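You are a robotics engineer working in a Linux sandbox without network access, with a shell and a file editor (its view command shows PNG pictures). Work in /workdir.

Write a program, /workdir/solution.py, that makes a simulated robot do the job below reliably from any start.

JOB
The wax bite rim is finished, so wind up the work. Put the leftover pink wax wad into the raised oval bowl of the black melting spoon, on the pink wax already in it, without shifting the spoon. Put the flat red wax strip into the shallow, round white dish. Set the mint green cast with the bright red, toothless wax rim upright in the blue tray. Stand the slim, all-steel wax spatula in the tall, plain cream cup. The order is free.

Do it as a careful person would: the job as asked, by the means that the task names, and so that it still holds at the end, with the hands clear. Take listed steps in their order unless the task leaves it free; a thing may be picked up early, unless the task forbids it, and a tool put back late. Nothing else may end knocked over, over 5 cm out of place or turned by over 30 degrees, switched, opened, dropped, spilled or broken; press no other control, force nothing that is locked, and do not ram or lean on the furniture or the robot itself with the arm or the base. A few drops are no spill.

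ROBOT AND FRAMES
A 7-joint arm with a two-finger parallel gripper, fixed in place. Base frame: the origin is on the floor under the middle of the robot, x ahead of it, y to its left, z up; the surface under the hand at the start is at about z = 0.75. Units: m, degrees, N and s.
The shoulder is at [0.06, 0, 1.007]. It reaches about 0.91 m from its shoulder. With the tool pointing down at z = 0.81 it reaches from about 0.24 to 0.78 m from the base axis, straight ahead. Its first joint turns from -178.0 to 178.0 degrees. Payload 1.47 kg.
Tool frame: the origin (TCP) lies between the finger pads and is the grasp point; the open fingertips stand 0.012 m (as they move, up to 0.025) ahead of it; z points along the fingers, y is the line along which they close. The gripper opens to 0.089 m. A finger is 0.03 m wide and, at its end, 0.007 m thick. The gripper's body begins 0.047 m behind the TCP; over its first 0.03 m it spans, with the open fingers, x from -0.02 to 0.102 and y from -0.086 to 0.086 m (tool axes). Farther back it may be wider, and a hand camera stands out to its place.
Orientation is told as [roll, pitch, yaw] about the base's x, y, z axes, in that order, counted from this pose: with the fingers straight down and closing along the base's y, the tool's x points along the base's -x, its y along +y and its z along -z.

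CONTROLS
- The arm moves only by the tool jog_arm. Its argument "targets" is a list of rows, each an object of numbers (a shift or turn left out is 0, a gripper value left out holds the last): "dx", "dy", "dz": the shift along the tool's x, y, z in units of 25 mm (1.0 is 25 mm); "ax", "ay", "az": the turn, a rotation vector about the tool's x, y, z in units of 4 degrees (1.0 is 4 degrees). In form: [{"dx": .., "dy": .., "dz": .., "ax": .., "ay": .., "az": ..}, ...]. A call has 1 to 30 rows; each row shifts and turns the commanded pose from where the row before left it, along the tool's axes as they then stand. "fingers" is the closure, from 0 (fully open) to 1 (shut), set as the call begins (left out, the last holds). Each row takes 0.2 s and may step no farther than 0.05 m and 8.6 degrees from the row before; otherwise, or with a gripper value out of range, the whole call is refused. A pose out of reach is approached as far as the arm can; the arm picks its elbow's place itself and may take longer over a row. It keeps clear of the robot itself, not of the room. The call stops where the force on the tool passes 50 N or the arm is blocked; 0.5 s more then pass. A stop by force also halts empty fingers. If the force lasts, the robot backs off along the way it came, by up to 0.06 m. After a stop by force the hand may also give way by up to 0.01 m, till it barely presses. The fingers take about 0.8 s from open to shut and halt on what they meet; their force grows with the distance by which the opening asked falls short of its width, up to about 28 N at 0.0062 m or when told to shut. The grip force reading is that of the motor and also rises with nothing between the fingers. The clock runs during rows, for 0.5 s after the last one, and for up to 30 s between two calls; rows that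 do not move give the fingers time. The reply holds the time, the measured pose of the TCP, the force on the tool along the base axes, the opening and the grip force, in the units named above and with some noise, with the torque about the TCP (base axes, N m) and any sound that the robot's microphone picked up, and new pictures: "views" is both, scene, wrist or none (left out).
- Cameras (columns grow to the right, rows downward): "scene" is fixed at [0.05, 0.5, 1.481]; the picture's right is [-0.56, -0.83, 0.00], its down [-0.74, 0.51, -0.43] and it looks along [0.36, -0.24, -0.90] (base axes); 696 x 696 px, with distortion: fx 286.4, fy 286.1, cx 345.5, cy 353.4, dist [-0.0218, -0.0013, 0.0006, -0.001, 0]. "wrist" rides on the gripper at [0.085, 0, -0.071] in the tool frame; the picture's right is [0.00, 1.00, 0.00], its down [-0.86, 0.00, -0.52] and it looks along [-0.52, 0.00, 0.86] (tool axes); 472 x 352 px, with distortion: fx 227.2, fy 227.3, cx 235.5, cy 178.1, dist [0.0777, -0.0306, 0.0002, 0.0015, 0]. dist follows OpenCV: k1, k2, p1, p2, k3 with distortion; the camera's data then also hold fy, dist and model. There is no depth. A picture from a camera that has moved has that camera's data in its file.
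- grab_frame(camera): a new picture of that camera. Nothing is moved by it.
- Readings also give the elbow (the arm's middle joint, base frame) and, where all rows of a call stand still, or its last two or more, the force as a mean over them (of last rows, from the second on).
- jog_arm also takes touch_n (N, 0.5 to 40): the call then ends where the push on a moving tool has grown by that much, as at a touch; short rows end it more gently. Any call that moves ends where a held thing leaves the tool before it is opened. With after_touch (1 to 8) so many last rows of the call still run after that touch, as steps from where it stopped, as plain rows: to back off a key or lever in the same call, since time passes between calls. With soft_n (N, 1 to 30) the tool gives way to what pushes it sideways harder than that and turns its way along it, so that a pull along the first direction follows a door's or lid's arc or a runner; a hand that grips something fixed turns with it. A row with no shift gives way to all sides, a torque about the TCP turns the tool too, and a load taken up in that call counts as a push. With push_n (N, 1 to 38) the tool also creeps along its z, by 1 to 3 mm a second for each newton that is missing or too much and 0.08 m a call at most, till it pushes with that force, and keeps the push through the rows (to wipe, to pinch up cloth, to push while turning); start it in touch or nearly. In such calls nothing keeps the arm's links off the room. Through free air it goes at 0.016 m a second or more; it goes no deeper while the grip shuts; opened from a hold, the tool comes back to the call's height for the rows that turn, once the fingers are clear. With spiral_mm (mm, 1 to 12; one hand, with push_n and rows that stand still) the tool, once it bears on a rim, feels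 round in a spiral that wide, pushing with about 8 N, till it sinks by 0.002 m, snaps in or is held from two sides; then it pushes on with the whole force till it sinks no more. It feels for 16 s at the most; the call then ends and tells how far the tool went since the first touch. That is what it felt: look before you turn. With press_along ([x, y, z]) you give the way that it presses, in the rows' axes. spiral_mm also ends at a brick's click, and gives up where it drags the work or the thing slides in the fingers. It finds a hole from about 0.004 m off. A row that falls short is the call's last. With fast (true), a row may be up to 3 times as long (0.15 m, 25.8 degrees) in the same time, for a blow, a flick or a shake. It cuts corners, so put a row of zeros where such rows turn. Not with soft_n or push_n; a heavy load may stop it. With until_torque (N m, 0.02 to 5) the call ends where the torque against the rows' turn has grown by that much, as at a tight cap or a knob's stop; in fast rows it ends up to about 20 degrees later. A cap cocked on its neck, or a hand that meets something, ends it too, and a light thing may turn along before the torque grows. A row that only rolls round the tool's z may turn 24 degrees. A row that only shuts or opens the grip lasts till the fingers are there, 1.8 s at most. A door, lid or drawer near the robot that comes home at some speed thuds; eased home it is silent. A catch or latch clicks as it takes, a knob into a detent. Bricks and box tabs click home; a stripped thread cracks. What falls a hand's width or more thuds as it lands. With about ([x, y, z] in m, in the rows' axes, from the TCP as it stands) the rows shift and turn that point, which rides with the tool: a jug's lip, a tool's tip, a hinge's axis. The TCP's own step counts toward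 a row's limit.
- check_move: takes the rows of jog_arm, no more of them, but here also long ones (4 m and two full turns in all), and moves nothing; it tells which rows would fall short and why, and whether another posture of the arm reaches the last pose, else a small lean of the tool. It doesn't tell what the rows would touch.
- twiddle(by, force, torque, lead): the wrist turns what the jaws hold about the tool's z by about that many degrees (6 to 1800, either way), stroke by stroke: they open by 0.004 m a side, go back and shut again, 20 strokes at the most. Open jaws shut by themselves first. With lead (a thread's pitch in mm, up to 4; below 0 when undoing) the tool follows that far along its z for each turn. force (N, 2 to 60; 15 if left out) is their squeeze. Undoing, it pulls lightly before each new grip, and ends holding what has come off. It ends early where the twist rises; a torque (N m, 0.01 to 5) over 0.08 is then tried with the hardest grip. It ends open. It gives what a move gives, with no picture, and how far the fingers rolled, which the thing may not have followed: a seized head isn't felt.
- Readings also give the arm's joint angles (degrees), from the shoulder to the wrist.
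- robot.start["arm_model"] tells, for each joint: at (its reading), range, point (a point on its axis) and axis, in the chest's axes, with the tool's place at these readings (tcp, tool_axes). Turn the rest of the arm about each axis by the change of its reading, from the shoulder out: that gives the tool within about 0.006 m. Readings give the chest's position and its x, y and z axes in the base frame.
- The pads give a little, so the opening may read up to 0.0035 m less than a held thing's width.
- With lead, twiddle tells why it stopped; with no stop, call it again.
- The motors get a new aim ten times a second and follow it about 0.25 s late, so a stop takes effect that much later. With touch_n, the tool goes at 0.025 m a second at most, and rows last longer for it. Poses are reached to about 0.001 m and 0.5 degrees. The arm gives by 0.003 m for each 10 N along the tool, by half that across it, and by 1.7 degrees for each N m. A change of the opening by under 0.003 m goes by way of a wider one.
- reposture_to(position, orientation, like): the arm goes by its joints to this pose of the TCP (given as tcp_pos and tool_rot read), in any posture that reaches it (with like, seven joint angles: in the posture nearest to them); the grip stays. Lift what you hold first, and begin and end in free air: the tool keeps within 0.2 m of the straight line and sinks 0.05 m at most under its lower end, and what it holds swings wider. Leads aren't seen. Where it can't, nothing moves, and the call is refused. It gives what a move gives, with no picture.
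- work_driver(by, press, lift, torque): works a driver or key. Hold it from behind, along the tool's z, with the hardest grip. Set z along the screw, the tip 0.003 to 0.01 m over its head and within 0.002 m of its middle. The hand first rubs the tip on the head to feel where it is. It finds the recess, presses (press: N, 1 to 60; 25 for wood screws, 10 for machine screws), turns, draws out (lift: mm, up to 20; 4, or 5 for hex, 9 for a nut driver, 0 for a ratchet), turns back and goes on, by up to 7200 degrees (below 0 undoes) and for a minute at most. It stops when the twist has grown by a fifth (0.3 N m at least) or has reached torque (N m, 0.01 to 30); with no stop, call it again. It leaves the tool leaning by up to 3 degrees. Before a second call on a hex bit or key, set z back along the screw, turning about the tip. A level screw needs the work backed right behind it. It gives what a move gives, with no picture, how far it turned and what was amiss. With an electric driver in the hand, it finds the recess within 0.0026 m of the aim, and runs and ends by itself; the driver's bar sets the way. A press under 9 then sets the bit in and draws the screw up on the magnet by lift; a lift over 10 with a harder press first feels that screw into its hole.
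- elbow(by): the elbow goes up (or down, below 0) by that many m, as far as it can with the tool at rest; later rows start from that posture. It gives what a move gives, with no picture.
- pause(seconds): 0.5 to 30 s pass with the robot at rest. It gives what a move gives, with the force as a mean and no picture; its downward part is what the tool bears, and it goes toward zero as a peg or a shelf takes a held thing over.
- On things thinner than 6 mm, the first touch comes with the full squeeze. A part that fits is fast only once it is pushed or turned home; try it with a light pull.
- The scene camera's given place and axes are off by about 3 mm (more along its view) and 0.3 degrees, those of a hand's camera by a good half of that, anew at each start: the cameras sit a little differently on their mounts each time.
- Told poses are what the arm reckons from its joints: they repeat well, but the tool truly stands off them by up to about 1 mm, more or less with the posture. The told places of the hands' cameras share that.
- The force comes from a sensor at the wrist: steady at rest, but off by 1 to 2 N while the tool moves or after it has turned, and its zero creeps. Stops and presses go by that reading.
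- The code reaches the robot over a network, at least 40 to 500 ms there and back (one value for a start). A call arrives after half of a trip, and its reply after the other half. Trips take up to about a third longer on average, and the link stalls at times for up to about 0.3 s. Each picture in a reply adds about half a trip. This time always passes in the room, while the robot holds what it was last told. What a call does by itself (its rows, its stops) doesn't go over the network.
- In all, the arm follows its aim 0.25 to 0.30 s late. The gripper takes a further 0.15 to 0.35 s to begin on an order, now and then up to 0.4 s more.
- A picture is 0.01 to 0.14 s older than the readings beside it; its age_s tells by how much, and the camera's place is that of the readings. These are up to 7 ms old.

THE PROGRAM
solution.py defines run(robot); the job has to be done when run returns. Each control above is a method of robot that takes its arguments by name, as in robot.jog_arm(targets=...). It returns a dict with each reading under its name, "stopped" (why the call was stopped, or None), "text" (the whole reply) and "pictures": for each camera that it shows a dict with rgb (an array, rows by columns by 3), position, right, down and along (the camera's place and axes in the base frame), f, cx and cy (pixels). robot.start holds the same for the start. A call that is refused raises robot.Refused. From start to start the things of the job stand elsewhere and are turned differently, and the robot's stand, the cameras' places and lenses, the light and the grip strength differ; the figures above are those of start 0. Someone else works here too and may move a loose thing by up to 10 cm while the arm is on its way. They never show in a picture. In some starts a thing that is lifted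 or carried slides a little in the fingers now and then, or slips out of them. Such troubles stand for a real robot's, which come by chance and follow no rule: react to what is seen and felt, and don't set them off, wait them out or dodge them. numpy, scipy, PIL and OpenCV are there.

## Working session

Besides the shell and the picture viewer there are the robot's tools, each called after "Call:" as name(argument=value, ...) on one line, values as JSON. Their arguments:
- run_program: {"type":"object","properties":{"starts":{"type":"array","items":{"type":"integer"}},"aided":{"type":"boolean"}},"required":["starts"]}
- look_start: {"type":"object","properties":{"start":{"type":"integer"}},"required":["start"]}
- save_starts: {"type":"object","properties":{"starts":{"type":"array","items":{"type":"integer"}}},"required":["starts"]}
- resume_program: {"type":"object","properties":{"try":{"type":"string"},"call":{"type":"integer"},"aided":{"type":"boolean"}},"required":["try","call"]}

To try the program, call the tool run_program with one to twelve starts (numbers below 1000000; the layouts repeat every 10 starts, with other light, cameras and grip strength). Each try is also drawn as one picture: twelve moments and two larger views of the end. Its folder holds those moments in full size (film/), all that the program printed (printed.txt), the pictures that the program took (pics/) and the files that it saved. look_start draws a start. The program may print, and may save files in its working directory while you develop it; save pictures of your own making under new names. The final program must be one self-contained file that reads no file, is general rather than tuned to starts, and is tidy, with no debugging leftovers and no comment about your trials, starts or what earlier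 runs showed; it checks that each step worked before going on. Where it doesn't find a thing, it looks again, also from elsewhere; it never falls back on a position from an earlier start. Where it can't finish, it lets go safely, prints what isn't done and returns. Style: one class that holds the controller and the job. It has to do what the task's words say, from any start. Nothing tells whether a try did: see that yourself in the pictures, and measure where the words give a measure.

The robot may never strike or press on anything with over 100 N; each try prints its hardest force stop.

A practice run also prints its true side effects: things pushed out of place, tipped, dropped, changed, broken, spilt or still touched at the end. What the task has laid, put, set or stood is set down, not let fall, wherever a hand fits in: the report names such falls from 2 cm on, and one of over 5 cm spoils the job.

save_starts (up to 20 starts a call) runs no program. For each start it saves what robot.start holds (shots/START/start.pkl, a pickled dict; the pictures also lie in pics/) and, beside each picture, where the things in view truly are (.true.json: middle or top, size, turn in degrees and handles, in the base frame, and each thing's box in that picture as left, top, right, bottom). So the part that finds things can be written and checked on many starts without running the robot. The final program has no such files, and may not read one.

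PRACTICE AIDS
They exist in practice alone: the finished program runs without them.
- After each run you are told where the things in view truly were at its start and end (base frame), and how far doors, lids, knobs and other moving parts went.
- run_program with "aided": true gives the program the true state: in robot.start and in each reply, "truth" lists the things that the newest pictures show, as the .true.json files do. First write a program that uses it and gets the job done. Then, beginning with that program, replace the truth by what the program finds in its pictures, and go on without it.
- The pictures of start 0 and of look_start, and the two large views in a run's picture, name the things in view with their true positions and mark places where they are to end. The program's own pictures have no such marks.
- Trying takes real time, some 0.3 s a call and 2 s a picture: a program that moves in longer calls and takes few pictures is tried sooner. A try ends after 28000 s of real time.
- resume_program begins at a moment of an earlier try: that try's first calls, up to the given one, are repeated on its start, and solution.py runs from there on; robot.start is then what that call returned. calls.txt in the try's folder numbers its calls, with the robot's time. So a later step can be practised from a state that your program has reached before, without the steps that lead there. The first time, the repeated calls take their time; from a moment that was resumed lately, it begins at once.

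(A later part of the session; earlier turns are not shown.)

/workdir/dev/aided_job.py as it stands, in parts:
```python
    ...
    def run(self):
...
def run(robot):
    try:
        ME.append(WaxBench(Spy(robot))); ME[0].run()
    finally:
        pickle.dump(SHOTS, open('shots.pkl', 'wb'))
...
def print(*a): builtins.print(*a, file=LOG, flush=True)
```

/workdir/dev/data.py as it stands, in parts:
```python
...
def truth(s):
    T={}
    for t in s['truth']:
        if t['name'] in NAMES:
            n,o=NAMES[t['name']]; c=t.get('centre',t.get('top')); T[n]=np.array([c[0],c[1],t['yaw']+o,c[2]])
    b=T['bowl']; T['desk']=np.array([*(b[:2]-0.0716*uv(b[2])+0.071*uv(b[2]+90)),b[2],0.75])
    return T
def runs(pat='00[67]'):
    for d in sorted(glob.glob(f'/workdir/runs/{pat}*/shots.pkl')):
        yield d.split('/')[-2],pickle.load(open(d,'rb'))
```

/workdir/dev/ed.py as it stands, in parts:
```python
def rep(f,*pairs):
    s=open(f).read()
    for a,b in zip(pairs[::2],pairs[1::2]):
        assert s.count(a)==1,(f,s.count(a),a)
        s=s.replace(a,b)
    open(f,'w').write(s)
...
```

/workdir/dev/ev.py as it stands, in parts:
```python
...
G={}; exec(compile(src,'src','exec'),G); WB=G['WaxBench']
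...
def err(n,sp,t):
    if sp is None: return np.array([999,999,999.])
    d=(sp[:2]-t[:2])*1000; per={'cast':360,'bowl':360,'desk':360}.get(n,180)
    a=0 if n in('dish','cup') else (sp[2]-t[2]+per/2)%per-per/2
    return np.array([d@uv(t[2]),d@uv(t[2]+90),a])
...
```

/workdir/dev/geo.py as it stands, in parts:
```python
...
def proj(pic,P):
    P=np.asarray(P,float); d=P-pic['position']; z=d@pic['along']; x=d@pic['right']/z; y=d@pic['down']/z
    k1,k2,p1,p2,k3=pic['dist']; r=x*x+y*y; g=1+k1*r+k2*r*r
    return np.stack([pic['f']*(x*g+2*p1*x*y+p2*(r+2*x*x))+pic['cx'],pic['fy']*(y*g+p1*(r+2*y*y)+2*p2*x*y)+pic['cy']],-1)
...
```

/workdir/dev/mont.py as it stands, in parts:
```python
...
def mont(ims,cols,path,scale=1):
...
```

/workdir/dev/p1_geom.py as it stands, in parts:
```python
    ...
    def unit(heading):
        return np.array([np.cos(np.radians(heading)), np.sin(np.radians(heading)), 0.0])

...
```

```bash
cd /workdir/dev && cat aided_job.py data.py ev.py geo.py ed.py mont.py; ls ../runs
```

```text
    def snap(self, tag, views='wrist'):
        self.state = self.robot.jog_arm(targets=[{}], views=views)
        SHOTS.append((tag, self.state))
        for t in self.state['truth']:
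            if t['name'] in NAMES:
                n, off = NAMES[t['name']]
                c = t.get('centre', t.get('top'))
                new = np.array([c[0], c[1], t['yaw'] + off])
                if n == self.load:
                    p, r = self.pose
                    if np.linalg.norm(r.T @ (np.array(c) - p) - self.load_pose[0]) > 0.0025: print('   inhand', tag, np.round(1000 * (r.T @ (np.array(c) - p) - self.load_pose[0]), 1), t.get('tilt'), self.gap)
                elif n in self.spots and np.hypot(*(new - self.spots[n])[:2]) > 0.002:
                    print('   MOVED', tag, n, np.round(new - self.spots[n], 3), c, t.get('tilt'), t.get('foot_top_z'))
                self.spots[n] = new

    def run(self):
        self.snap('start', 'both')
        b = self.spots['bowl']
        self.spots['desk'] = np.array([*(b[:2] + (-0.0476 - 0.024) * self.unit(b[2])[:2] + (0.073 - 0.002) * self.unit(b[2] + 90)[:2]), b[2]])
        mid = self.azimuth(self.on_desk(0.015, 0.14))
        for a in (-25, -5, 15, 35, 55):
            r = self.attitude(mid + a, 25 * self.unit(mid + a))
            self.travel((self.shoulder * (1, 1, 0) + 0.47 * self.unit(mid + a) + UP * 1.17 - r @ CAMERA, r))
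            self.snap('survey')
        for name, spec in LOADS.items():
          for attempt in range(4):
            goal = spec['goal']
            j = self.state['joint angles']; self.right_elbow(self.azimuth(self.spots[name])); print(' joints', j, self.state['joint angles'], self.state['time'])
            self.travel(self.viewpoint(self.point(self.spots[name]), 0.26, 0), FULL_GAP)
            self.snap('look ' + name)
            cost, pose, gap, held = next(o for o in self.grasps(name) if self.can_travel(o[1]) or print('  no', self.spin(o[1])))
            print(name, 'cost %.1f spin %.0f' % (cost, self.spin(pose)), 'lean', np.round(self.facing_and_lean(pose[1])[1]), gap)
            old = self.spots[name]
            self.travel((pose[0] + UP * HOVER, pose[1]), FULL_GAP)
            self.snap('hover ' + name)
            if np.hypot(*(old - self.spots[name])[:2]) > 0.003: continue
            self.set_gap(gap)
            self.slide((pose[0] + UP * 0.008, pose[1]), 0.1, touch_n=4)
            if spec['tips'] < 0.002:
                t = self.feel(pose[0] - self.pose[0] - UP * 0.005, 2)
                print('  touch', t, np.round(1000 * (self.pose[0] - pose[0]), 1))
                self.shift(UP * 0.0008)
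            else:
                self.slide(pose)
            self.snap('at ' + name)
            if np.hypot(*(old - self.spots[name])[:2]) > 0.003:
                self.shift(UP * 0.05); continue
            self.set_gap(0)
            print('  closed', self.gap, self.state['contact_force'], self.state['gripper_force'], np.round(1000 * (self.pose[0] - pose[0]), 1))
            self.load, self.load_pose = name, held
            ok = self.shift(UP * 0.03)
            self.snap('lifted ' + name)
            if ok:
                cost, over, last = self.set_downs()[0]
                ok = self.travel(self.viewpoint(self.point(self.spots[goal], GOALS[goal]['rim']), 0.17, self.spin(last), True))
                self.snap('goal ' + goal)
            if ok:
                cost, over, last = next(o for o in self.set_downs() if self.can_travel(o[1]))
                print('  down cost %.1f spin %.0f' % (cost, self.spin(last)), 'lean', np.round(self.facing_and_lean(last[1])[1]))
                ok = self.travel(over) and self.slide(over)
                self.snap('over ' + goal, 'both' if goal == 'cup' else 'wrist')
            if not ok:
                print('  FAILED', self.state['joint angles'])
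                self.load = None
                continue
            if name == 'wad':
                self.slide((last[0] + UP * 0.002, last[1]), 0.1)
            else:
                self.slide((last[0] + UP * 0.008, last[1]), 0.1, touch_n=2.5)
                self.feel(-UP * 0.016, 2)
            print('  down', np.round(1000 * (self.pose[0] - last[0]), 1), self.state['joint angles'])
            self.shift(UP * 0.001)
            self.snap('down ' + goal)
            self.set_gap(self.gap + RELEASE)
            self.load = None
            self.placed.add(name)
            if name == 'spatula': self.shift(-0.06 * self.pose[1][:, 2], 0.3)
            self.shift(UP * 0.05, 0.3)
            self.travel(self.viewpoint(self.point(self.spots[goal], GOALS[goal]['rim']), 0.24, self.spin_now()), FULL_GAP)
            self.snap('check ' + goal)
            print('  off goal', np.round(1000 * (self.spots[name] - self.spots[goal])[:2]))
            break


import pickle
SHOTS, ME, WAS = [], [], {}
NAMES = {'pink wax wad': ('wad', 90), 'red wax strip': ('strip', 0), 'melting spoon bowl': ('bowl', 0), 'instrument cup': ('cup', 0),
         'steel wax spatula': ('spatula', 0), 'mint cast with wax rim': ('cast', -90), 'white plastic dish': ('dish', 0), 'finished tray': ('tray', 0)}
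class Spy:
    def __init__(s, r): s.r = r
    def __getattr__(s, k): return getattr(s.r, k)
    def jog_arm(s, **k):
        o = s.r.jog_arm(**k)
        extra = [l for l in o['text'].split('\n') if l.split(':')[0] not in ('time','tcp_pos','tool_rot','contact_force','torque','finger_gap','gripper_force','joint angles','elbow','chest position','chest axes','pictures') and 'joints allow' not in l and 'as much as was asked' not in l and 'mean' not in l]
        for t in o.get('truth', []):
            if t['name'] in NAMES:
                c = np.array(t.get('centre', t.get('top')))
                if t['name'] in WAS and np.linalg.norm(c - WAS[t['name']]) > 0.015 and NAMES[t['name']][0] != ME[0].load:
                    print('   >> moved', o['time'], t['name'], WAS[t['name']], c, 'tcp', o['tcp_pos'])
                WAS[t['name']] = c
        if extra: print('   !!', o['time'], str(extra)[:300])
        return o
def run(robot):
    try:
        ME.append(WaxBench(Spy(robot))); ME[0].run()
    finally:
        pickle.dump(SHOTS, open('shots.pkl', 'wb'))
LOG = open('log.txt', 'w')
import builtins
def print(*a): builtins.print(*a, file=LOG, flush=True)
from geo import *
import glob
NAMES = {'pink wax wad': ('wad', 90), 'red wax strip': ('strip', 0), 'melting spoon bowl': ('bowl', 0), 'instrument cup': ('cup', 0),
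         'steel wax spatula': ('spatula', 0), 'mint cast with wax rim': ('cast', -90), 'white plastic dish': ('dish', 0), 'finished tray': ('tray', 0)}
def truth(s):
    T={}
    for t in s['truth']:
        if t['name'] in NAMES:
            n,o=NAMES[t['name']]; c=t.get('centre',t.get('top')); T[n]=np.array([c[0],c[1],t['yaw']+o,c[2]])
    b=T['bowl']; T['desk']=np.array([*(b[:2]-0.0716*uv(b[2])+0.071*uv(b[2]+90)),b[2],0.75])
    return T
def runs(pat='00[67]'):
    for d in sorted(glob.glob(f'/workdir/runs/{pat}*/shots.pkl')):
        yield d.split('/')[-2],pickle.load(open(d,'rb'))
from data import *
import sys,time,warnings
from collections import defaultdict
src=''.join(open(f).read() for f in ('p0_head.py','p1_geom.py','p2_motion.py','p3_vision.py','p4_plan.py'))
import os
if os.path.exists('p5_job.py'): src+=open('p5_job.py').read()
G={}; exec(compile(src,'src','exec'),G); WB=G['WaxBench']
class Rb: start=start(0)
def bench(s,T,load=None):
    w=WB(Rb); w.state=s; w.spots={'desk':T['desk'][:3]}
    if load and s['finger_gap']>0.002:
        p,r=w.pose; w.load=load; w.load_pose=(r.T@(T[load][[0,1,3]]-p),np.diag([1.,-1,-1]))
    return w
def err(n,sp,t):
    if sp is None: return np.array([999,999,999.])
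    d=(sp[:2]-t[:2])*1000; per={'cast':360,'bowl':360,'desk':360}.get(n,180)
    a=0 if n in('dish','cup') else (sp[2]-t[2]+per/2)%per-per/2
    return np.array([d@uv(t[2]),d@uv(t[2]+90),a])
OF={'tray':'cast','dish':'strip','bowl':'wad','cup':'spatula'}
if __name__=='__main__':
    names=sys.argv[1].split(','); pat=sys.argv[2] if len(sys.argv)>2 else '00[67]'
    R=defaultdict(list)
    for run,S in runs(pat):
        sv=[s for t,s in S if t=='survey'][:5]; T=truth(sv[0])
        V=[bench(s,T).make_view(s['pictures']['wrist']) for s in sv]; w=bench(sv[0],T)
        def rec(kind,n,f,T):
            t0=time.time(); sc,sp=f(); R[n,kind].append((run,sc,err(n,sp,T[n]),time.time()-t0))
        def false(w,n,V,T):
            old=w.plausible; of=w.fit; rad=0.11 if n=='spatula' else 0.05
            w.plausible=lambda n_,sp: old(n_,sp)&(np.linalg.norm(sp[:,:2]-T[n][:2],axis=1)>rad)
            def fit(*a):
                sc,sp=of(*a); return (sc if np.linalg.norm(sp[:2]-T[n][:2])>rad*.8 else 0),sp
            w.fit=fit
            r=w.search(n,V); w.plausible=old; w.fit=of; return r
        for n in names:
            if n=='desk':
                s=S[0][1]; v=w.make_view(s['pictures']['scene'],False); o=w.search(n,[v]); rec('scene',n,lambda:w.search(n,[v]),T)
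                rec('survey',n,lambda:w.fit(n,V,o[1]),T); continue
            rec('survey',n,lambda:w.search(n,V),T)
            rec('FALSE survey',n,lambda:false(w,n,V,T),T)
        for tag,s in S:
            k=tag.split()
            if len(k)<2: continue
            T={**T,**truth(s)}; n=k[1]
            if k[0] in('look','check'):
                w=bench(s,T); v=w.make_view(s['pictures']['wrist'])
                for m in names:
                    if m!='desk': rec('FALSE',m,lambda:false(w,m,[v],T),T)
            if n not in names or k[0]=='lifted': continue
            w=bench(s,T,OF[n] if k[0] in('goal','over','down') else None); v=w.make_view(s['pictures']['wrist'])
            if k[0] in('look','goal','check'): rec(k[0],n,lambda:w.search(n,[v],T[n]),T)
            else: rec(k[0],n,lambda:w.fit(n,[v],T[n][:3],0.25),T)
    for (n,k),L in sorted(R.items()):
        sc=np.array([l[1] for l in L]); E=np.array([l[2] for l in L])
        if 'FALSE' in k:
            print(f'{n:8s}{k:13s} top',[(L[i][0][9:],round(float(sc[i]),2),E[i][:2].round().astype(int).tolist()) for i in np.argsort(-sc)[:3]])
        else: print(f'{n:8s}{k:7s}',len(L),'score',np.round(np.percentile(sc,[0,50]),2),L[sc.argmin()][0][9:],'mean',E.mean(0).round(1),'max',abs(E).max(0).round(1),'t %.1f'%np.mean([l[3] for l in L]))
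from base import *
from mont import *
def proj(pic,P):
    P=np.asarray(P,float); d=P-pic['position']; z=d@pic['along']; x=d@pic['right']/z; y=d@pic['down']/z
    k1,k2,p1,p2,k3=pic['dist']; r=x*x+y*y; g=1+k1*r+k2*r*r
    return np.stack([pic['f']*(x*g+2*p1*x*y+p2*(r+2*x*x))+pic['cx'],pic['fy']*(y*g+p1*(r+2*y*y)+2*p2*x*y)+pic['cy']],-1)
def plane(pic,o,a,b,ra,rb,res,grid=None):
    A,Bb=np.meshgrid(np.arange(ra[0],ra[1],res),np.arange(rb[0],rb[1],res))
    uvs=proj(pic,np.array(o)+A[...,None]*a+Bb[...,None]*b).astype(np.float32)
    im=cv2.remap(pic['rgb'],uvs[...,0],uvs[...,1],cv2.INTER_CUBIC)
    if grid:
        ov=im.copy()
        for g in np.arange(np.ceil(ra[0]/grid)*grid,ra[1],grid):
            c=int(round((g-ra[0])/res)); cv2.line(ov,(c,0),(c,9999),(0,255,0),1); cv2.putText(im,f'{g*1000:.0f}',(c,12),0,0.4,(255,255,0));cv2.putText(ov,f'{g*1000:.0f}',(c,12),0,0.4,(255,255,0))
        for g in np.arange(np.ceil(rb[0]/grid)*grid,rb[1],grid):
            c=int(round((g-rb[0])/res)); cv2.line(ov,(0,c),(9999,c),(0,255,0),1); cv2.putText(im,f'{g*1000:.0f}',(0,c),0,0.4,(255,255,0));cv2.putText(ov,f'{g*1000:.0f}',(0,c),0,0.4,(255,255,0))
        im=cv2.addWeighted(im,.65,ov,.35,0)
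    return im
def pose(s): return np.array(s['tcp_pos']),Rot.from_euler('xyz',s['tool_rot'],degrees=True).as_matrix()@DOWN
def start(n): return pickle.load(open(f'/workdir/shots/{n}/start.pkl','rb'))
def rep(f,*pairs):
    s=open(f).read()
    for a,b in zip(pairs[::2],pairs[1::2]):
        assert s.count(a)==1,(f,s.count(a),a)
        s=s.replace(a,b)
    open(f,'w').write(s)
def cut(f,a,b,new):
    s=open(f).read(); i=s.index(a); j=s.index(b,i) if b else len(s)
    open(f,'w').write(s[:i]+new+s[j:])
import numpy as np, cv2
def mont(ims,cols,path,scale=1):
    ims=[cv2.resize(i,None,fx=scale,fy=scale,interpolation=cv2.INTER_CUBIC if scale>1 else cv2.INTER_AREA) if scale!=1 else i for i in ims]
    h=max(i.shape[0] for i in ims); w=max(i.shape[1] for i in ims); rows=-(-len(ims)//cols)
    out=np.zeros((h*rows,w*cols,3),np.uint8)
    for k,i in enumerate(ims):
        if i.ndim==2: i=np.dstack([i]*3)
        out[k//cols*h:k//cols*h+i.shape[0],k%cols*w:k%cols*w+i.shape[1]]=i
    cv2.imwrite(path,out[:,:,::-1])
002_start5
003_start5
004_start0
005_start1
006_start0
006_start11
007_start10
007_start16
007_start18
007_start19
007_start2
007_start3
007_start4
007_start5
007_start6
007_start7
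007_start8
007_start9
```

```bash
cd /workdir/dev && python3 - <<'E'
from ed import *
rep('data.py',"    b=T['bowl']; T['desk']","    if 'bowl' in T: b=T['bowl']; T['desk']")
E
(OMP_NUM_THREADS=1 timeout 550 python3 ev.py desk,wad,strip,cast,tray > /tmp/e1.txt 2>&1 &) ; OMP_NUM_THREADS=1 timeout 550 python3 ev.py spatula,dish,cup,bowl > /tmp/e2.txt 2>&1; sleep 5; cat /tmp/e1.txt /tmp/e2.txt
```

```text
cast    FALSE         top [('0', 0.29, [694, 72]), ('16', 0.28, [392, 4]), ('0', 0.0, [999, 999])]
cast    FALSE survey  top [('0', 0.0, [999, 999]), ('11', 0.0, [999, 999]), ('10', 0.0, [999, 999])]
cast    at      12 score [0.89 0.98] 10 mean [ 0.7  0.2 -0.9] max [3.  8.1 9. ] t 0.0
cast    hover   14 score [0.98 0.99] 10 mean [ 0.2 -0.6 -0.3] max [5.  4.2 4.5] t 0.0
cast    look    14 score [0.98 0.99] 0 mean [ 1.4 -0.5 -0.9] max [3.4 2.1 2.5] t 0.0
cast    survey  14 score [0.86 0.92] 11 mean [ 0.4 -0.2  0.1] max [3.  3.6 2.5] t 0.2
desk    scene   14 score [0.49 0.8 ] 10 mean [-2.8 23.1 -4. ] max [22.6 87.1 17. ] t 0.2
desk    survey  14 score [0.69 0.78] 10 mean [-3.4 25.6 -3.9] max [ 8.4 76.8 11. ] t 0.0
strip   FALSE         top [('11', 0.88, [-49, 895]), ('16', 0.84, [942, -14]), ('6', 0.81, [440, -832])]
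strip   FALSE survey  top [('4', 0.89, [370, 276]), ('8', 0.86, [-59, 463]), ('10', 0.84, [265, 331])]
strip   at      15 score [0.83 0.91] 8 mean [-1.1 -0.2 -0.1] max [3.  2.5 1.5] t 0.0
strip   hover   17 score [0.89 0.96] 8 mean [-0.9 -0.   0.1] max [3.5 2.  3. ] t 0.0
strip   look    17 score [0.51 0.92] 2 mean [-0.2  0.  -0.6] max [ 3.3  4.  13.5] t 0.0
strip   survey  14 score [0.71 0.83] 11 mean [ 89.7 268.4  20.8] max [535.4 597.3  77.5] t 0.4
tray    FALSE         top [('18', 0.47, [-57, 931]), ('0', 0.41, [-54, -1]), ('10', 0.4, [-65, -3])]
tray    FALSE survey  top [('3', 0.48, [-597, 453]), ('2', 0.48, [-245, -677]), ('10', 0.46, [-898, -102])]
tray    check   14 score [0.91 0.96] 0 mean [ 0.1 -0.2 -0.1] max [2.2 2.4 1. ] t 0.1
tray    down    14 score [0.57 0.88] 2 mean [-0.1 -2.3 -0.9] max [3.3 7.7 9. ] t 0.0
tray    goal    14 score [0.67 0.84] 3 mean [ 0.4  0.1 -0.4] max [2.9 4.6 3.5] t 0.1
tray    over    14 score [0.88 0.99] 10 mean [ 0.2 -1.5 -0.2] max [3.  6.  1.5] t 0.0
tray    survey  14 score [0.73 0.79] 6 mean [ 1.1 -0.1 -0.2] max [6. 4. 1.] t 0.7
wad     FALSE         top [('4', 0.76, [85, -234]), ('6', 0.75, [168, -4]), ('2', 0.74, [-91, -223])]
wad     FALSE survey  top [('16', 0.63, [-616, 318]), ('18', 0.62, [369, 707]), ('9', 0.61, [110, 459])]
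wad     at      13 score [0.   0.84] 4 mean [ 0.6  0.6 -0.7] max [8.2 3.9 7.5] t 0.0
wad     hover   15 score [0.83 0.94] 9 mean [ 0.2  0.8 -1.7] max [4.5 2.9 6. ] t 0.0
wad     look    15 score [0.97 0.99] 5 mean [ 0.3  0.6 -1. ] max [2.4 1.7 6. ] t 0.0
wad     survey  14 score [0.76 0.9 ] 6 mean [-0.   0.1 -1.5] max [3.  1.6 4.5] t 0.2
bowl    FALSE         top [('19', 0.47, [-453, -37]), ('9', 0.45, [-451, -35]), ('10', 0.41, [-444, -30])]
bowl    FALSE survey  top [('8', 0.35, [-46, 258]), ('7', 0.3, [-45, 261]), ('18', 0.29, [-48, 267])]
bowl    check   14 score [0.96 0.99] 19 mean [-1.7 -0.2  1.5] max [4.  2.1 3.5] t 0.0
bowl    down    14 score [0. 0.] 11 mean [-0.1 -0.   0. ] max [2. 0. 0.] t 0.0
bowl    goal    14 score [0.72 0.76] 2 mean [-1.7  0.6 23.4] max [  4.    3.  179.5] t 0.0
bowl    over    14 score [0.53 0.88] 9 mean [-1.6 -0.   1. ] max [3.5 2.8 7.5] t 0.0
bowl    survey  14 score [0.81 0.93] 6 mean [-1.6  0.4  1.9] max [3.3 2.2 3.5] t 0.3
cup     FALSE         top [('10', 0.6, [62, -69]), ('0', 0.6, [64, -70]), ('19', 0.59, [11, 116])]
cup     FALSE survey  top [('19', 0.72, [304, 385]), ('2', 0.67, [-181, -489]), ('6', 0.67, [97, 513])]
cup     check   14 score [0.88 0.94] 19 mean [0.4 0.3 0. ] max [2.8 3.  0. ] t 0.1
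cup     down    14 score [0. 0.] 0 mean [0. 0. 0.] max [0. 0. 0.] t 0.0
cup     goal    14 score [0.89 0.96] 0 mean [0.4 0.3 0. ] max [2.8 2.7 0. ] t 0.0
cup     over    14 score [0. 0.] 0 mean [0. 0. 0.] max [0. 0. 0.] t 0.0
cup     survey  14 score [0.76 0.96] 0 mean [0.4 0.2 0. ] max [3.3 2.4 0. ] t 0.6
dish    FALSE         top [('2', 0.89, [137, -655]), ('19', 0.85, [-446, 217]), ('9', 0.83, [-448, 217])]
dish    FALSE survey  top [('2', 0.53, [461, -593]), ('7', 0.51, [794, 335]), ('18', 0.5, [-187, -791])]
dish    check   14 score [0.85 0.9 ] 3 mean [0.4 0.2 0. ] max [2.6 1.9 0. ] t 0.0
dish    down    14 score [0. 0.] 0 mean [0.3 0.5 0. ] max [2.5 2.  0. ] t 0.0
dish    goal    17 score [0.   0.98] 8 mean [58.9 59.  58.8] max [999. 999. 999.] t 0.0
dish    over    14 score [0.97 0.99] 4 mean [0.  0.3 0. ] max [3. 3. 0.] t 0.0
dish    survey  14 score [0.66 0.94] 11 mean [0.3 0.2 0. ] max [4.2 6.7 0. ] t 0.8
spatula FALSE         top [('8', 1.12, [613, 14]), ('0', 1.1, [-575, 1]), ('18', 1.1, [317, 31])]
spatula FALSE survey  top [('8', 0.98, [622, 11]), ('0', 0.98, [-476, 236]), ('18', 0.96, [528, -66])]
spatula at      12 score [1.01 1.08] 16 mean [ 2.5 -0.8  0.2] max [15.5  4.5  1.9] t 0.0
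spatula hover   14 score [0.69 1.13] 11 mean [ 2.1 -0.4  0. ] max [19.5  3.5  1.9] t 0.0
spatula look    14 score [0.98 1.07] 5 mean [-5.9 -2.1 -1.3] max [97.7 21.3 24.9] t 0.1
spatula survey  14 score [0.85 0.99] 6 mean [-14.3  39.8  -2.9] max [621.8 236.1  86.6] t 2.5
```

```bash
cd /workdir/dev && python3 - <<'E'
from ed import *
rep('ev.py',"t0=time.time(); sc,sp=f(); R[n,kind].append((run,sc,err(n,sp,T[n]),time.time()-t0))",
"t0=time.time(); sc,sp=f(); R[n,kind].append((run,sc,err(n,sp,T[n]),time.time()-t0,crop(n,sp,CUR[0],f'{run[9:]} {kind} {sc:.2f}')))",
"        for n in names:\n            if n=='desk':","        CUR=[sv]\n        for n in names:\n            if n=='desk':",
"            T={**T,**truth(s)}; n=k[1]","            T={**T,**truth(s)}; n=k[1]; CUR[0]=[s]",
"OF={","""H={'wad':.011,'strip':.004,'cast':.02,'spatula':.003,'tray':.03,'dish':.016,'cup':.095,'bowl':.07,'desk':0}
def crop(n,sp,SS,label):
    if sp is None: return np.zeros((10,10,3),np.uint8)
    P=np.array([sp[0],sp[1],.75+H[n]])
    pic=min((s['pictures']['wrist'] for s in SS),key=lambda p:np.linalg.norm(proj(p,P)-(236,150)))
    sz={**G['LOADS'],**G['GOALS'],'desk':{'size':(.8,.002)}}[n]['size']
    im=pic['rgb'].copy()
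    for a in(-.5,.5):
        for b in(-.5,.5):
            q=proj(pic,P+a*sz[0]*WB.unit(sp[2])+b*sz[1]*WB.unit(sp[2]+90))
            if abs(q).max()<2000: cv2.circle(im,tuple(int(round(x)) for x in q),2,(0,255,0),-1)
    cv2.putText(im,n+' '+label,(3,14),0,.5,(255,255,0),1); return im
OF={""",
"    for (n,k),L in sorted(R.items()):","    IM=defaultdict(list)\n    for (n,k),L in sorted(R.items()):",
"        if 'FALSE' in k:\n","        if 'FALSE' not in k: IM[n]+=[l[4] for l in L if (np.hypot(*l[2][:2])>12 or 0<l[1]<0.6) and l[4].shape[0]>10][:2]\n        if 'FALSE' in k:\n            IM[n]+=[L[i][4] for i in np.argsort(-sc)[:4] if sc[i]>0.4]\n")
open('ev.py','a').write("    for n,I in IM.items():\n        if I: mont(I[:16],4,f'/tmp/ev_{n}.png')\n")
E
cat > e2.sh <<'E'
#!/bin/bash
cd /workdir/dev
OMP_NUM_THREADS=1 timeout 570 python3 ev.py $1 "${3:-00[67]}" > /tmp/e1.txt 2>&1 &
OMP_NUM_THREADS=1 timeout 570 python3 ev.py $2 "${3:-00[67]}" > /tmp/e2.txt 2>&1
wait; cat /tmp/e1.txt /tmp/e2.txt
E
chmod +x e2.sh; time ./e2.sh desk,wad,strip,dish,cup spatula,bowl >/dev/null; ls /tmp/ev_*
```

```text
/tmp/ev_bowl.png
/tmp/ev_cup.png
/tmp/ev_desk.png
/tmp/ev_dish.png
/tmp/ev_spatula.png
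/tmp/ev_strip.png
/tmp/ev_wad.png
real	1m48.374s
user	3m10.034s
sys	0m5.287s
```

View /tmp/ev_spatula.png

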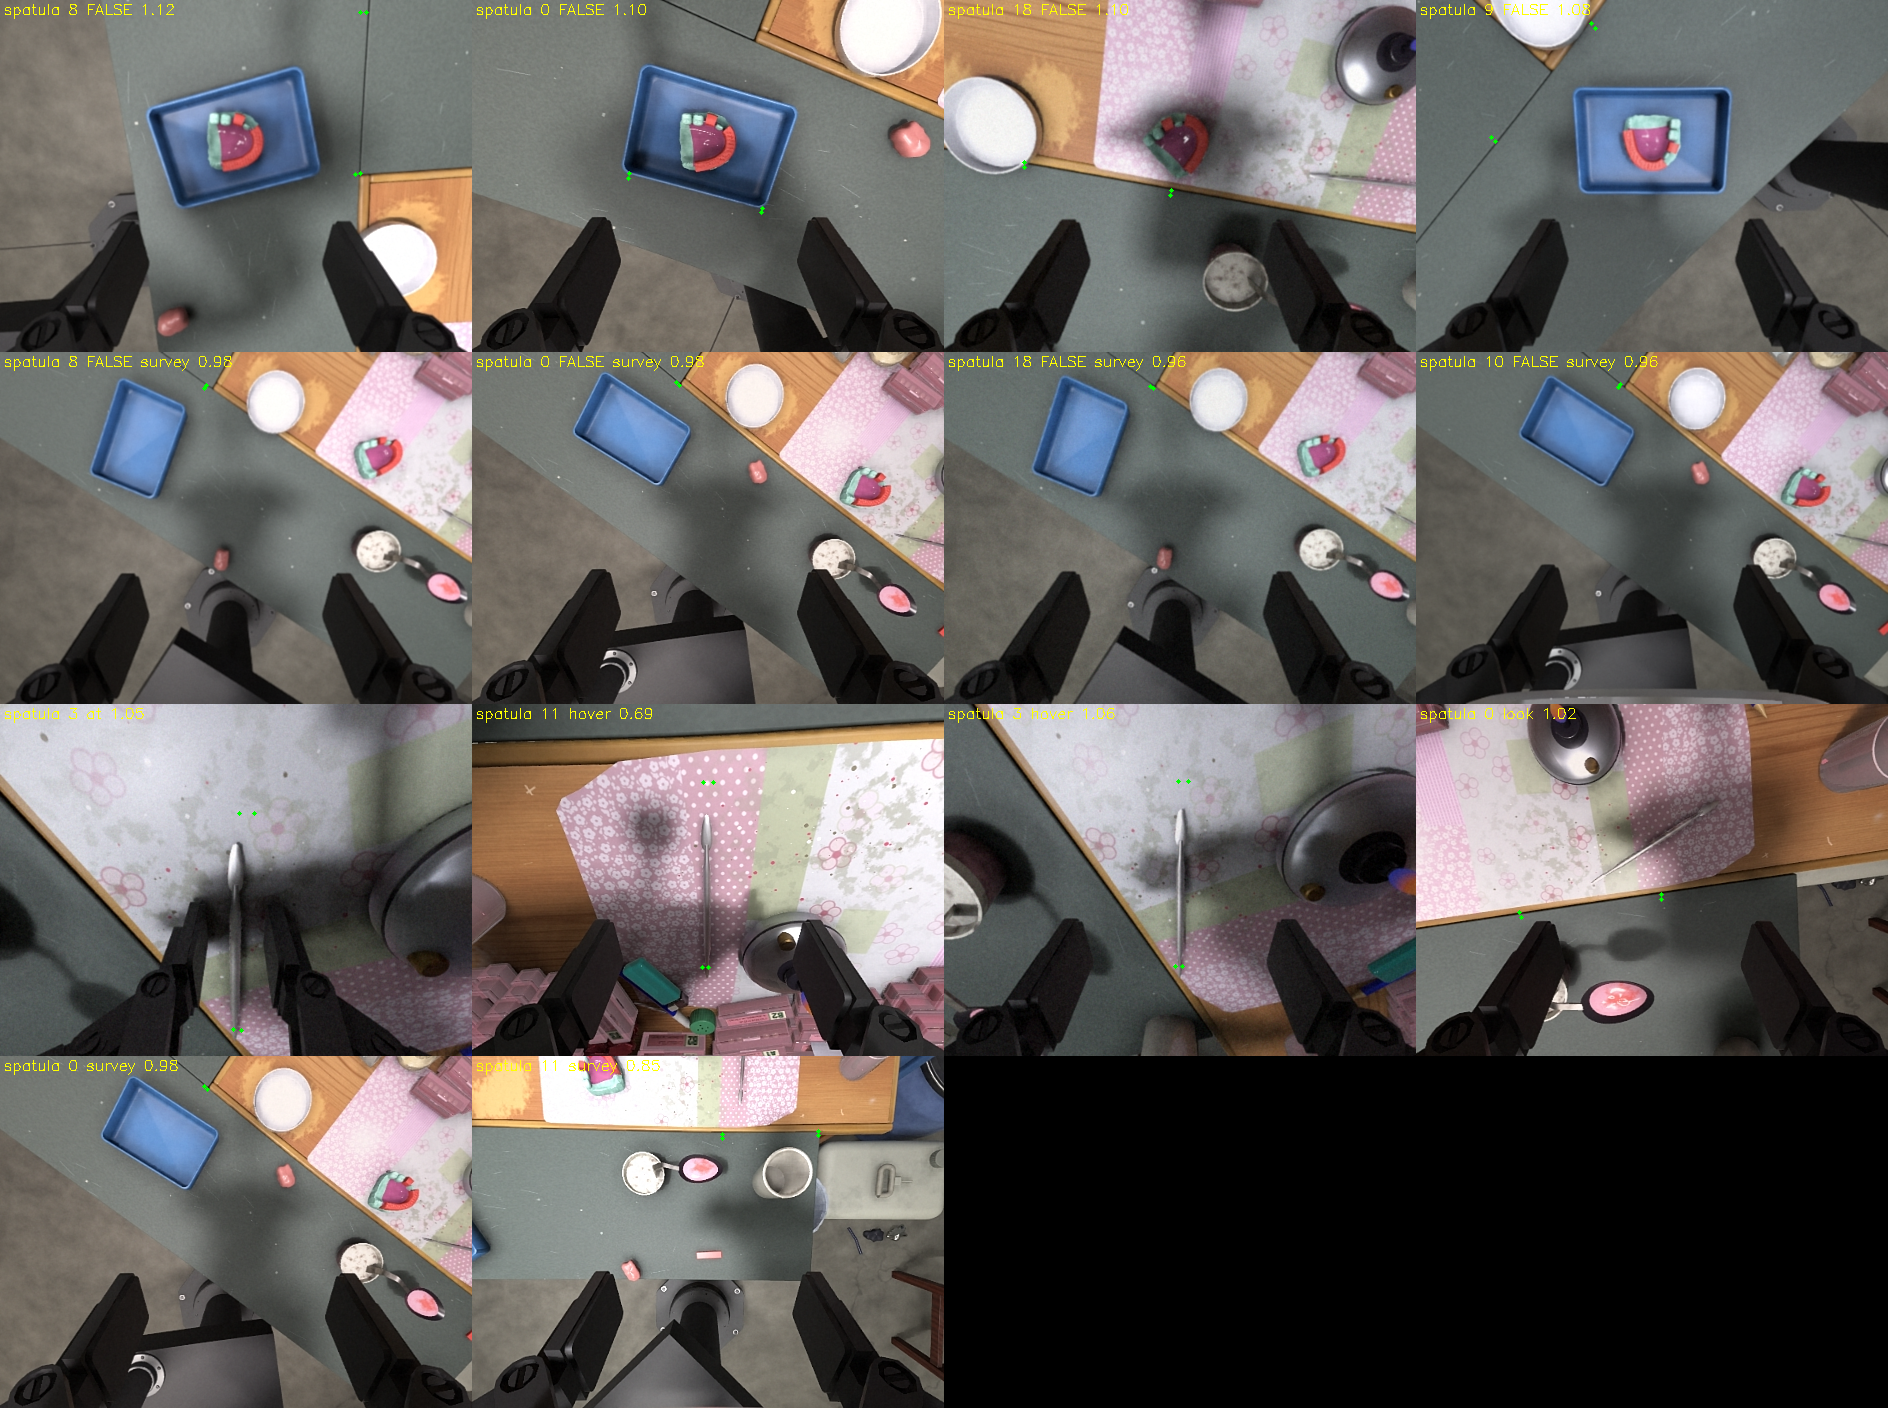

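View /tmp/ev_strip.png

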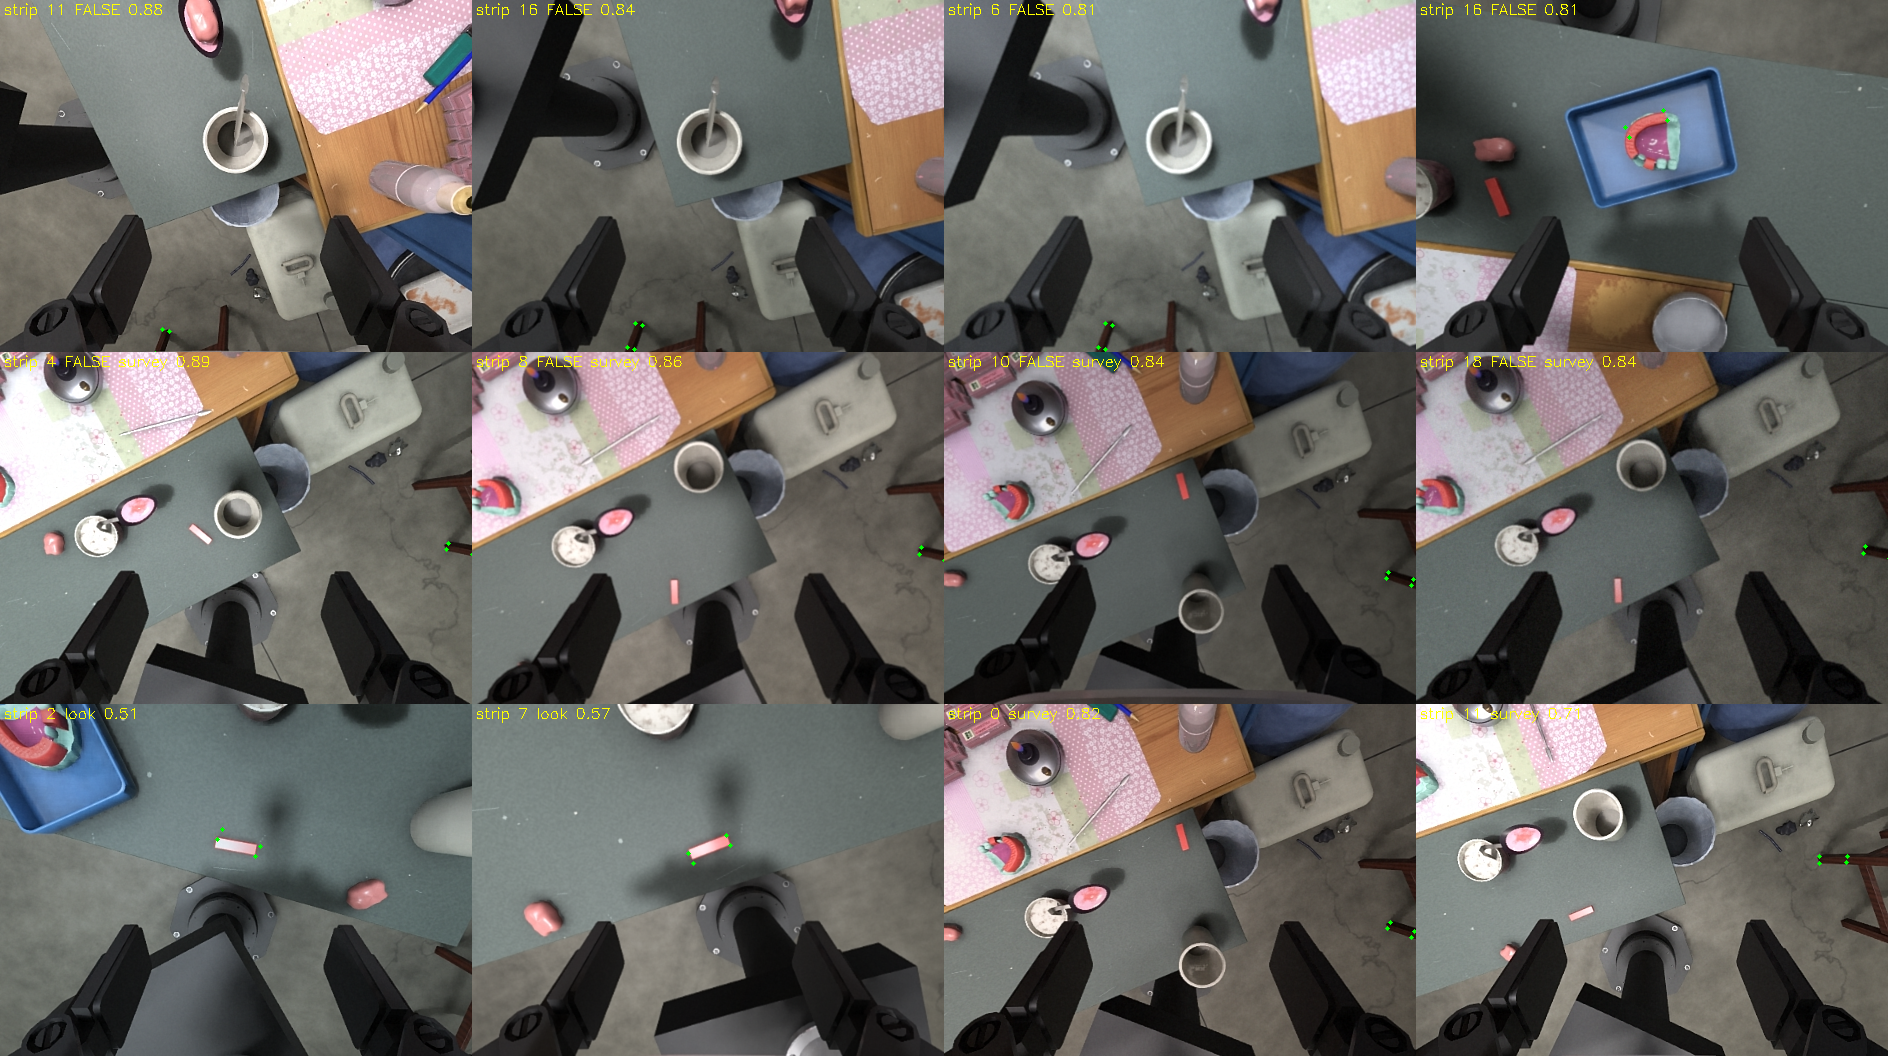

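View /tmp/ev_dish.png

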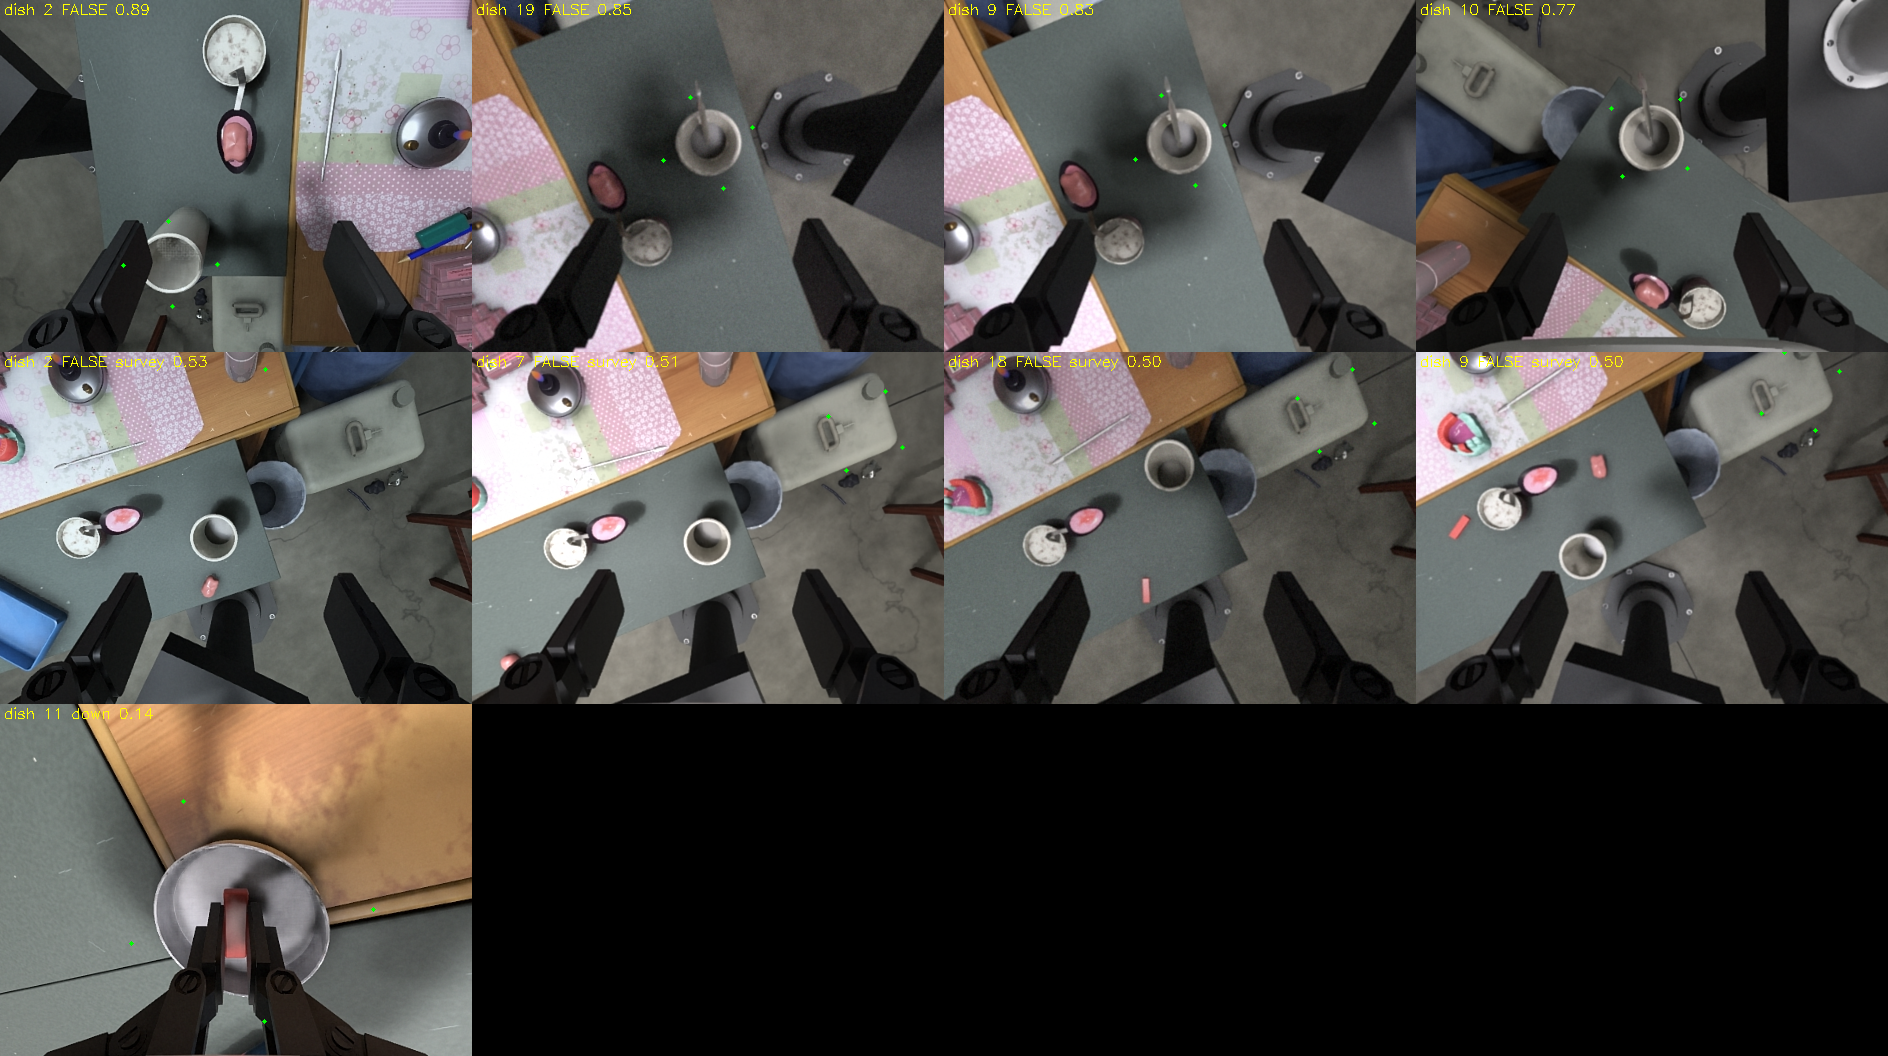

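View /tmp/ev_wad.png

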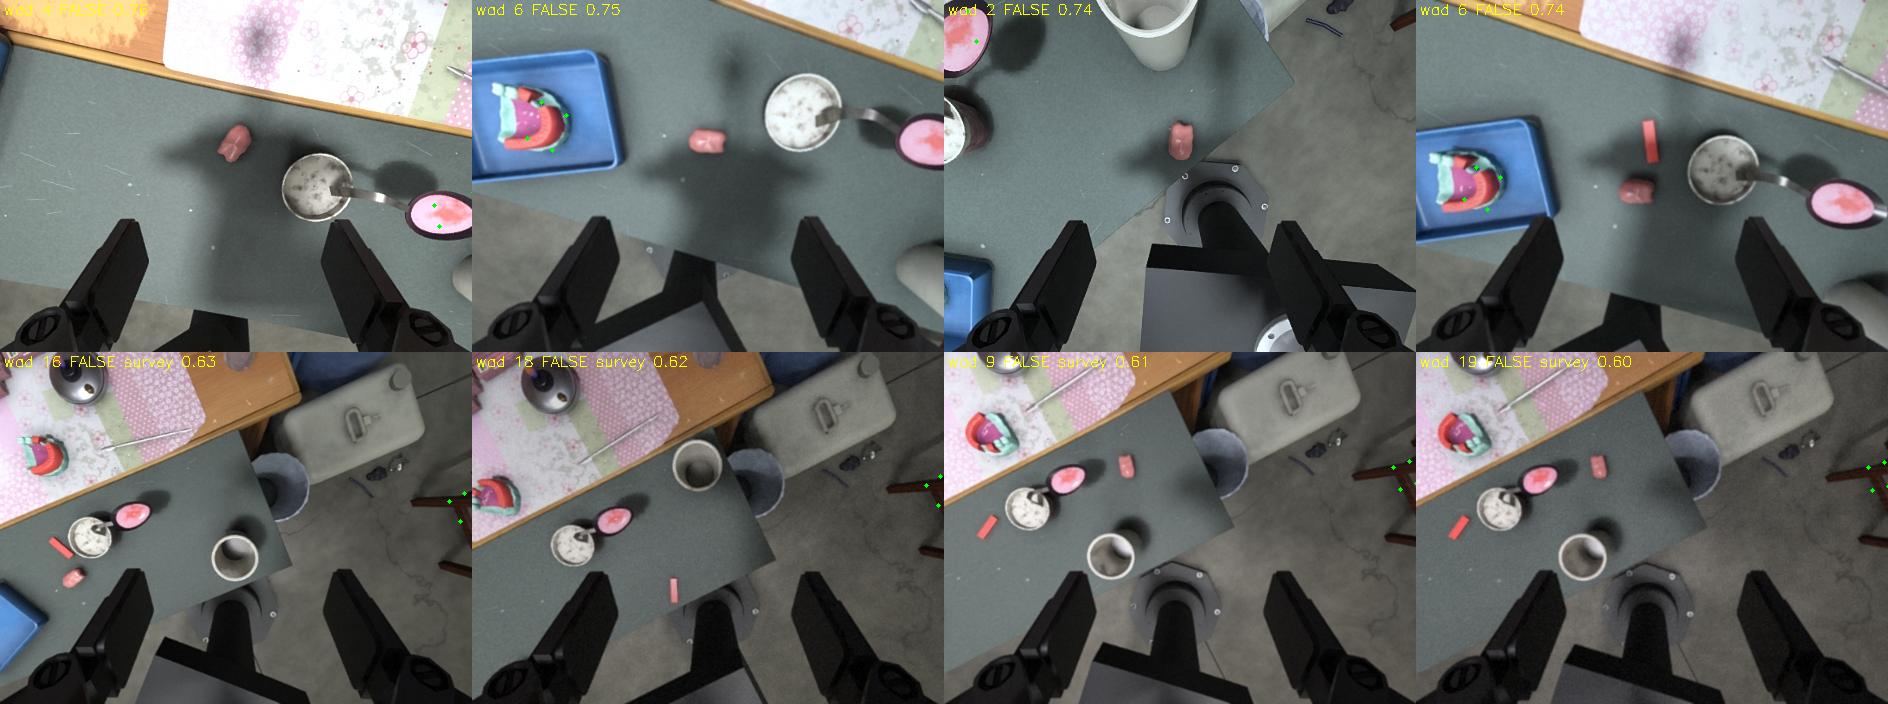

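```bash
cd /workdir/dev && python3 - <<'E'
from data import *
np.set_printoptions(linewidth=200,suppress=True)
for run,S in runs():
    T={}
    for t,s in S[:6]: T.update(truth(s))
    d=T['desk']; out=[]
    for n in ('wad','strip','cast','spatula','tray','dish','cup','bowl'):
        v=T[n][:2]-d[:2]; out.append('%s %4.0f %4.0f %4.0f'%(n[:4],1000*v@uv(d[2]),1000*v@uv(d[2]+90),(T[n][2]-d[2]+180)%360-180))
    v=-d[:2]
    print(run[9:].rjust(2),'|'.join(out),'base %4.0f %4.0f %4.0f'%(1000*v@uv(d[2]),1000*v@uv(d[2]+90),d[2]))
E
```

```text
 0 wad -210  -31  -29|stri  240  -37  -97|cast  -46   53   14|spat  123   61   24|tray -413 -108 -174|dish -290   57  -86|cup  190 -226  -69|bowl   72  -71    0 base   -3 -544  -45
11 wad  -56 -244  -60|stri   86 -215 -177|cast  -92   90  102|spat  139  129  -92|tray -389 -167  -59|dish -370   25   40|cup  193  -79  123|bowl   72  -71    0 base   48 -644  -45
10 wad -210  -31  -29|stri  240  -37  -97|cast  -46   53   14|spat  123   61   24|tray -413 -108 -174|dish -290   57  -86|cup  190 -226  -69|bowl   72  -71    0 base   -3 -544  -45
16 wad  -99 -124 -165|stri  -99  -66  -67|cast  -42   81  -17|spat  124   46  170|tray -271 -161   24|dish -353   68  -71|cup  191 -188  136|bowl   72  -71    0 base   -3 -594  -45
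18 wad -231 -235  -65|stri   80 -228 -115|cast -107   59   53|spat  123   55 -176|tray -454 -139  -79|dish -300   38   94|cup  220  -60 -119|bowl   72  -71    0 base   -3 -594  -90
19 wad  151  -78 -106|stri -121  -61 -154|cast  -25   62 -176|spat  123   83 -176|tray -386 -128  -48|dish -355   49  176|cup   81 -202  171|bowl   72  -71    0 base  -53 -644  -45
 2 wad  147 -232 -133|stri   -5 -222 -174|cast  -95  113  -45|spat   47   50  178|tray -208 -173  129|dish -388   46   60|cup  196 -140  -27|bowl   72  -71    0 base   48 -594  -45
 3 wad -110 -226 -170|stri  184 -152  -75|cast  -83  112  126|spat   76   48  156|tray -239 -144 -125|dish -330   79   34|cup  237  -37  -76|bowl   72  -71    0 base   -3 -544  -45
 4 wad -110  -48   64|stri  125 -150  -67|cast -149   83   28|spat  162   46  -12|tray -417  -55   74|dish -363  105 -173|cup  203 -146   49|bowl   72  -71    0 base  -53 -594  -45
 5 wad -153  -22   84|stri   22  -13  -19|cast  -78   75   34|spat   79   68 -162|tray -292 -150   79|dish -347   76  -52|cup  171  -89  -90|bowl   72  -71    0 base   -3 -594  -45
 6 wad  -99 -124 -165|stri  -99  -66  -67|cast  -42   81  -17|spat  124   46  170|tray -271 -161   24|dish -353   68  -71|cup  191 -188  136|bowl   72  -71    0 base   -3 -594  -45
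 7 wad -222 -231  106|stri  -20 -213 -177|cast -155   78   -5|spat  117   36   -7|tray -411 -170  -10|dish -339   66  -33|cup  205 -146  -12|bowl   72  -71    0 base   47 -594  -90
 8 wad -231 -235  -65|stri   80 -228 -115|cast -107   59   53|spat  123   55 -176|tray -454 -139  -79|dish -300   38   94|cup  220  -60 -119|bowl   72  -71    0 base   -3 -594  -90
 9 wad  151  -78 -106|stri -121  -61 -154|cast  -25   62 -176|spat  123   83 -175|tray -386 -128  -48|dish -355   48  176|cup   79 -202  172|bowl   72  -71    0 base  -53 -644  -45
```

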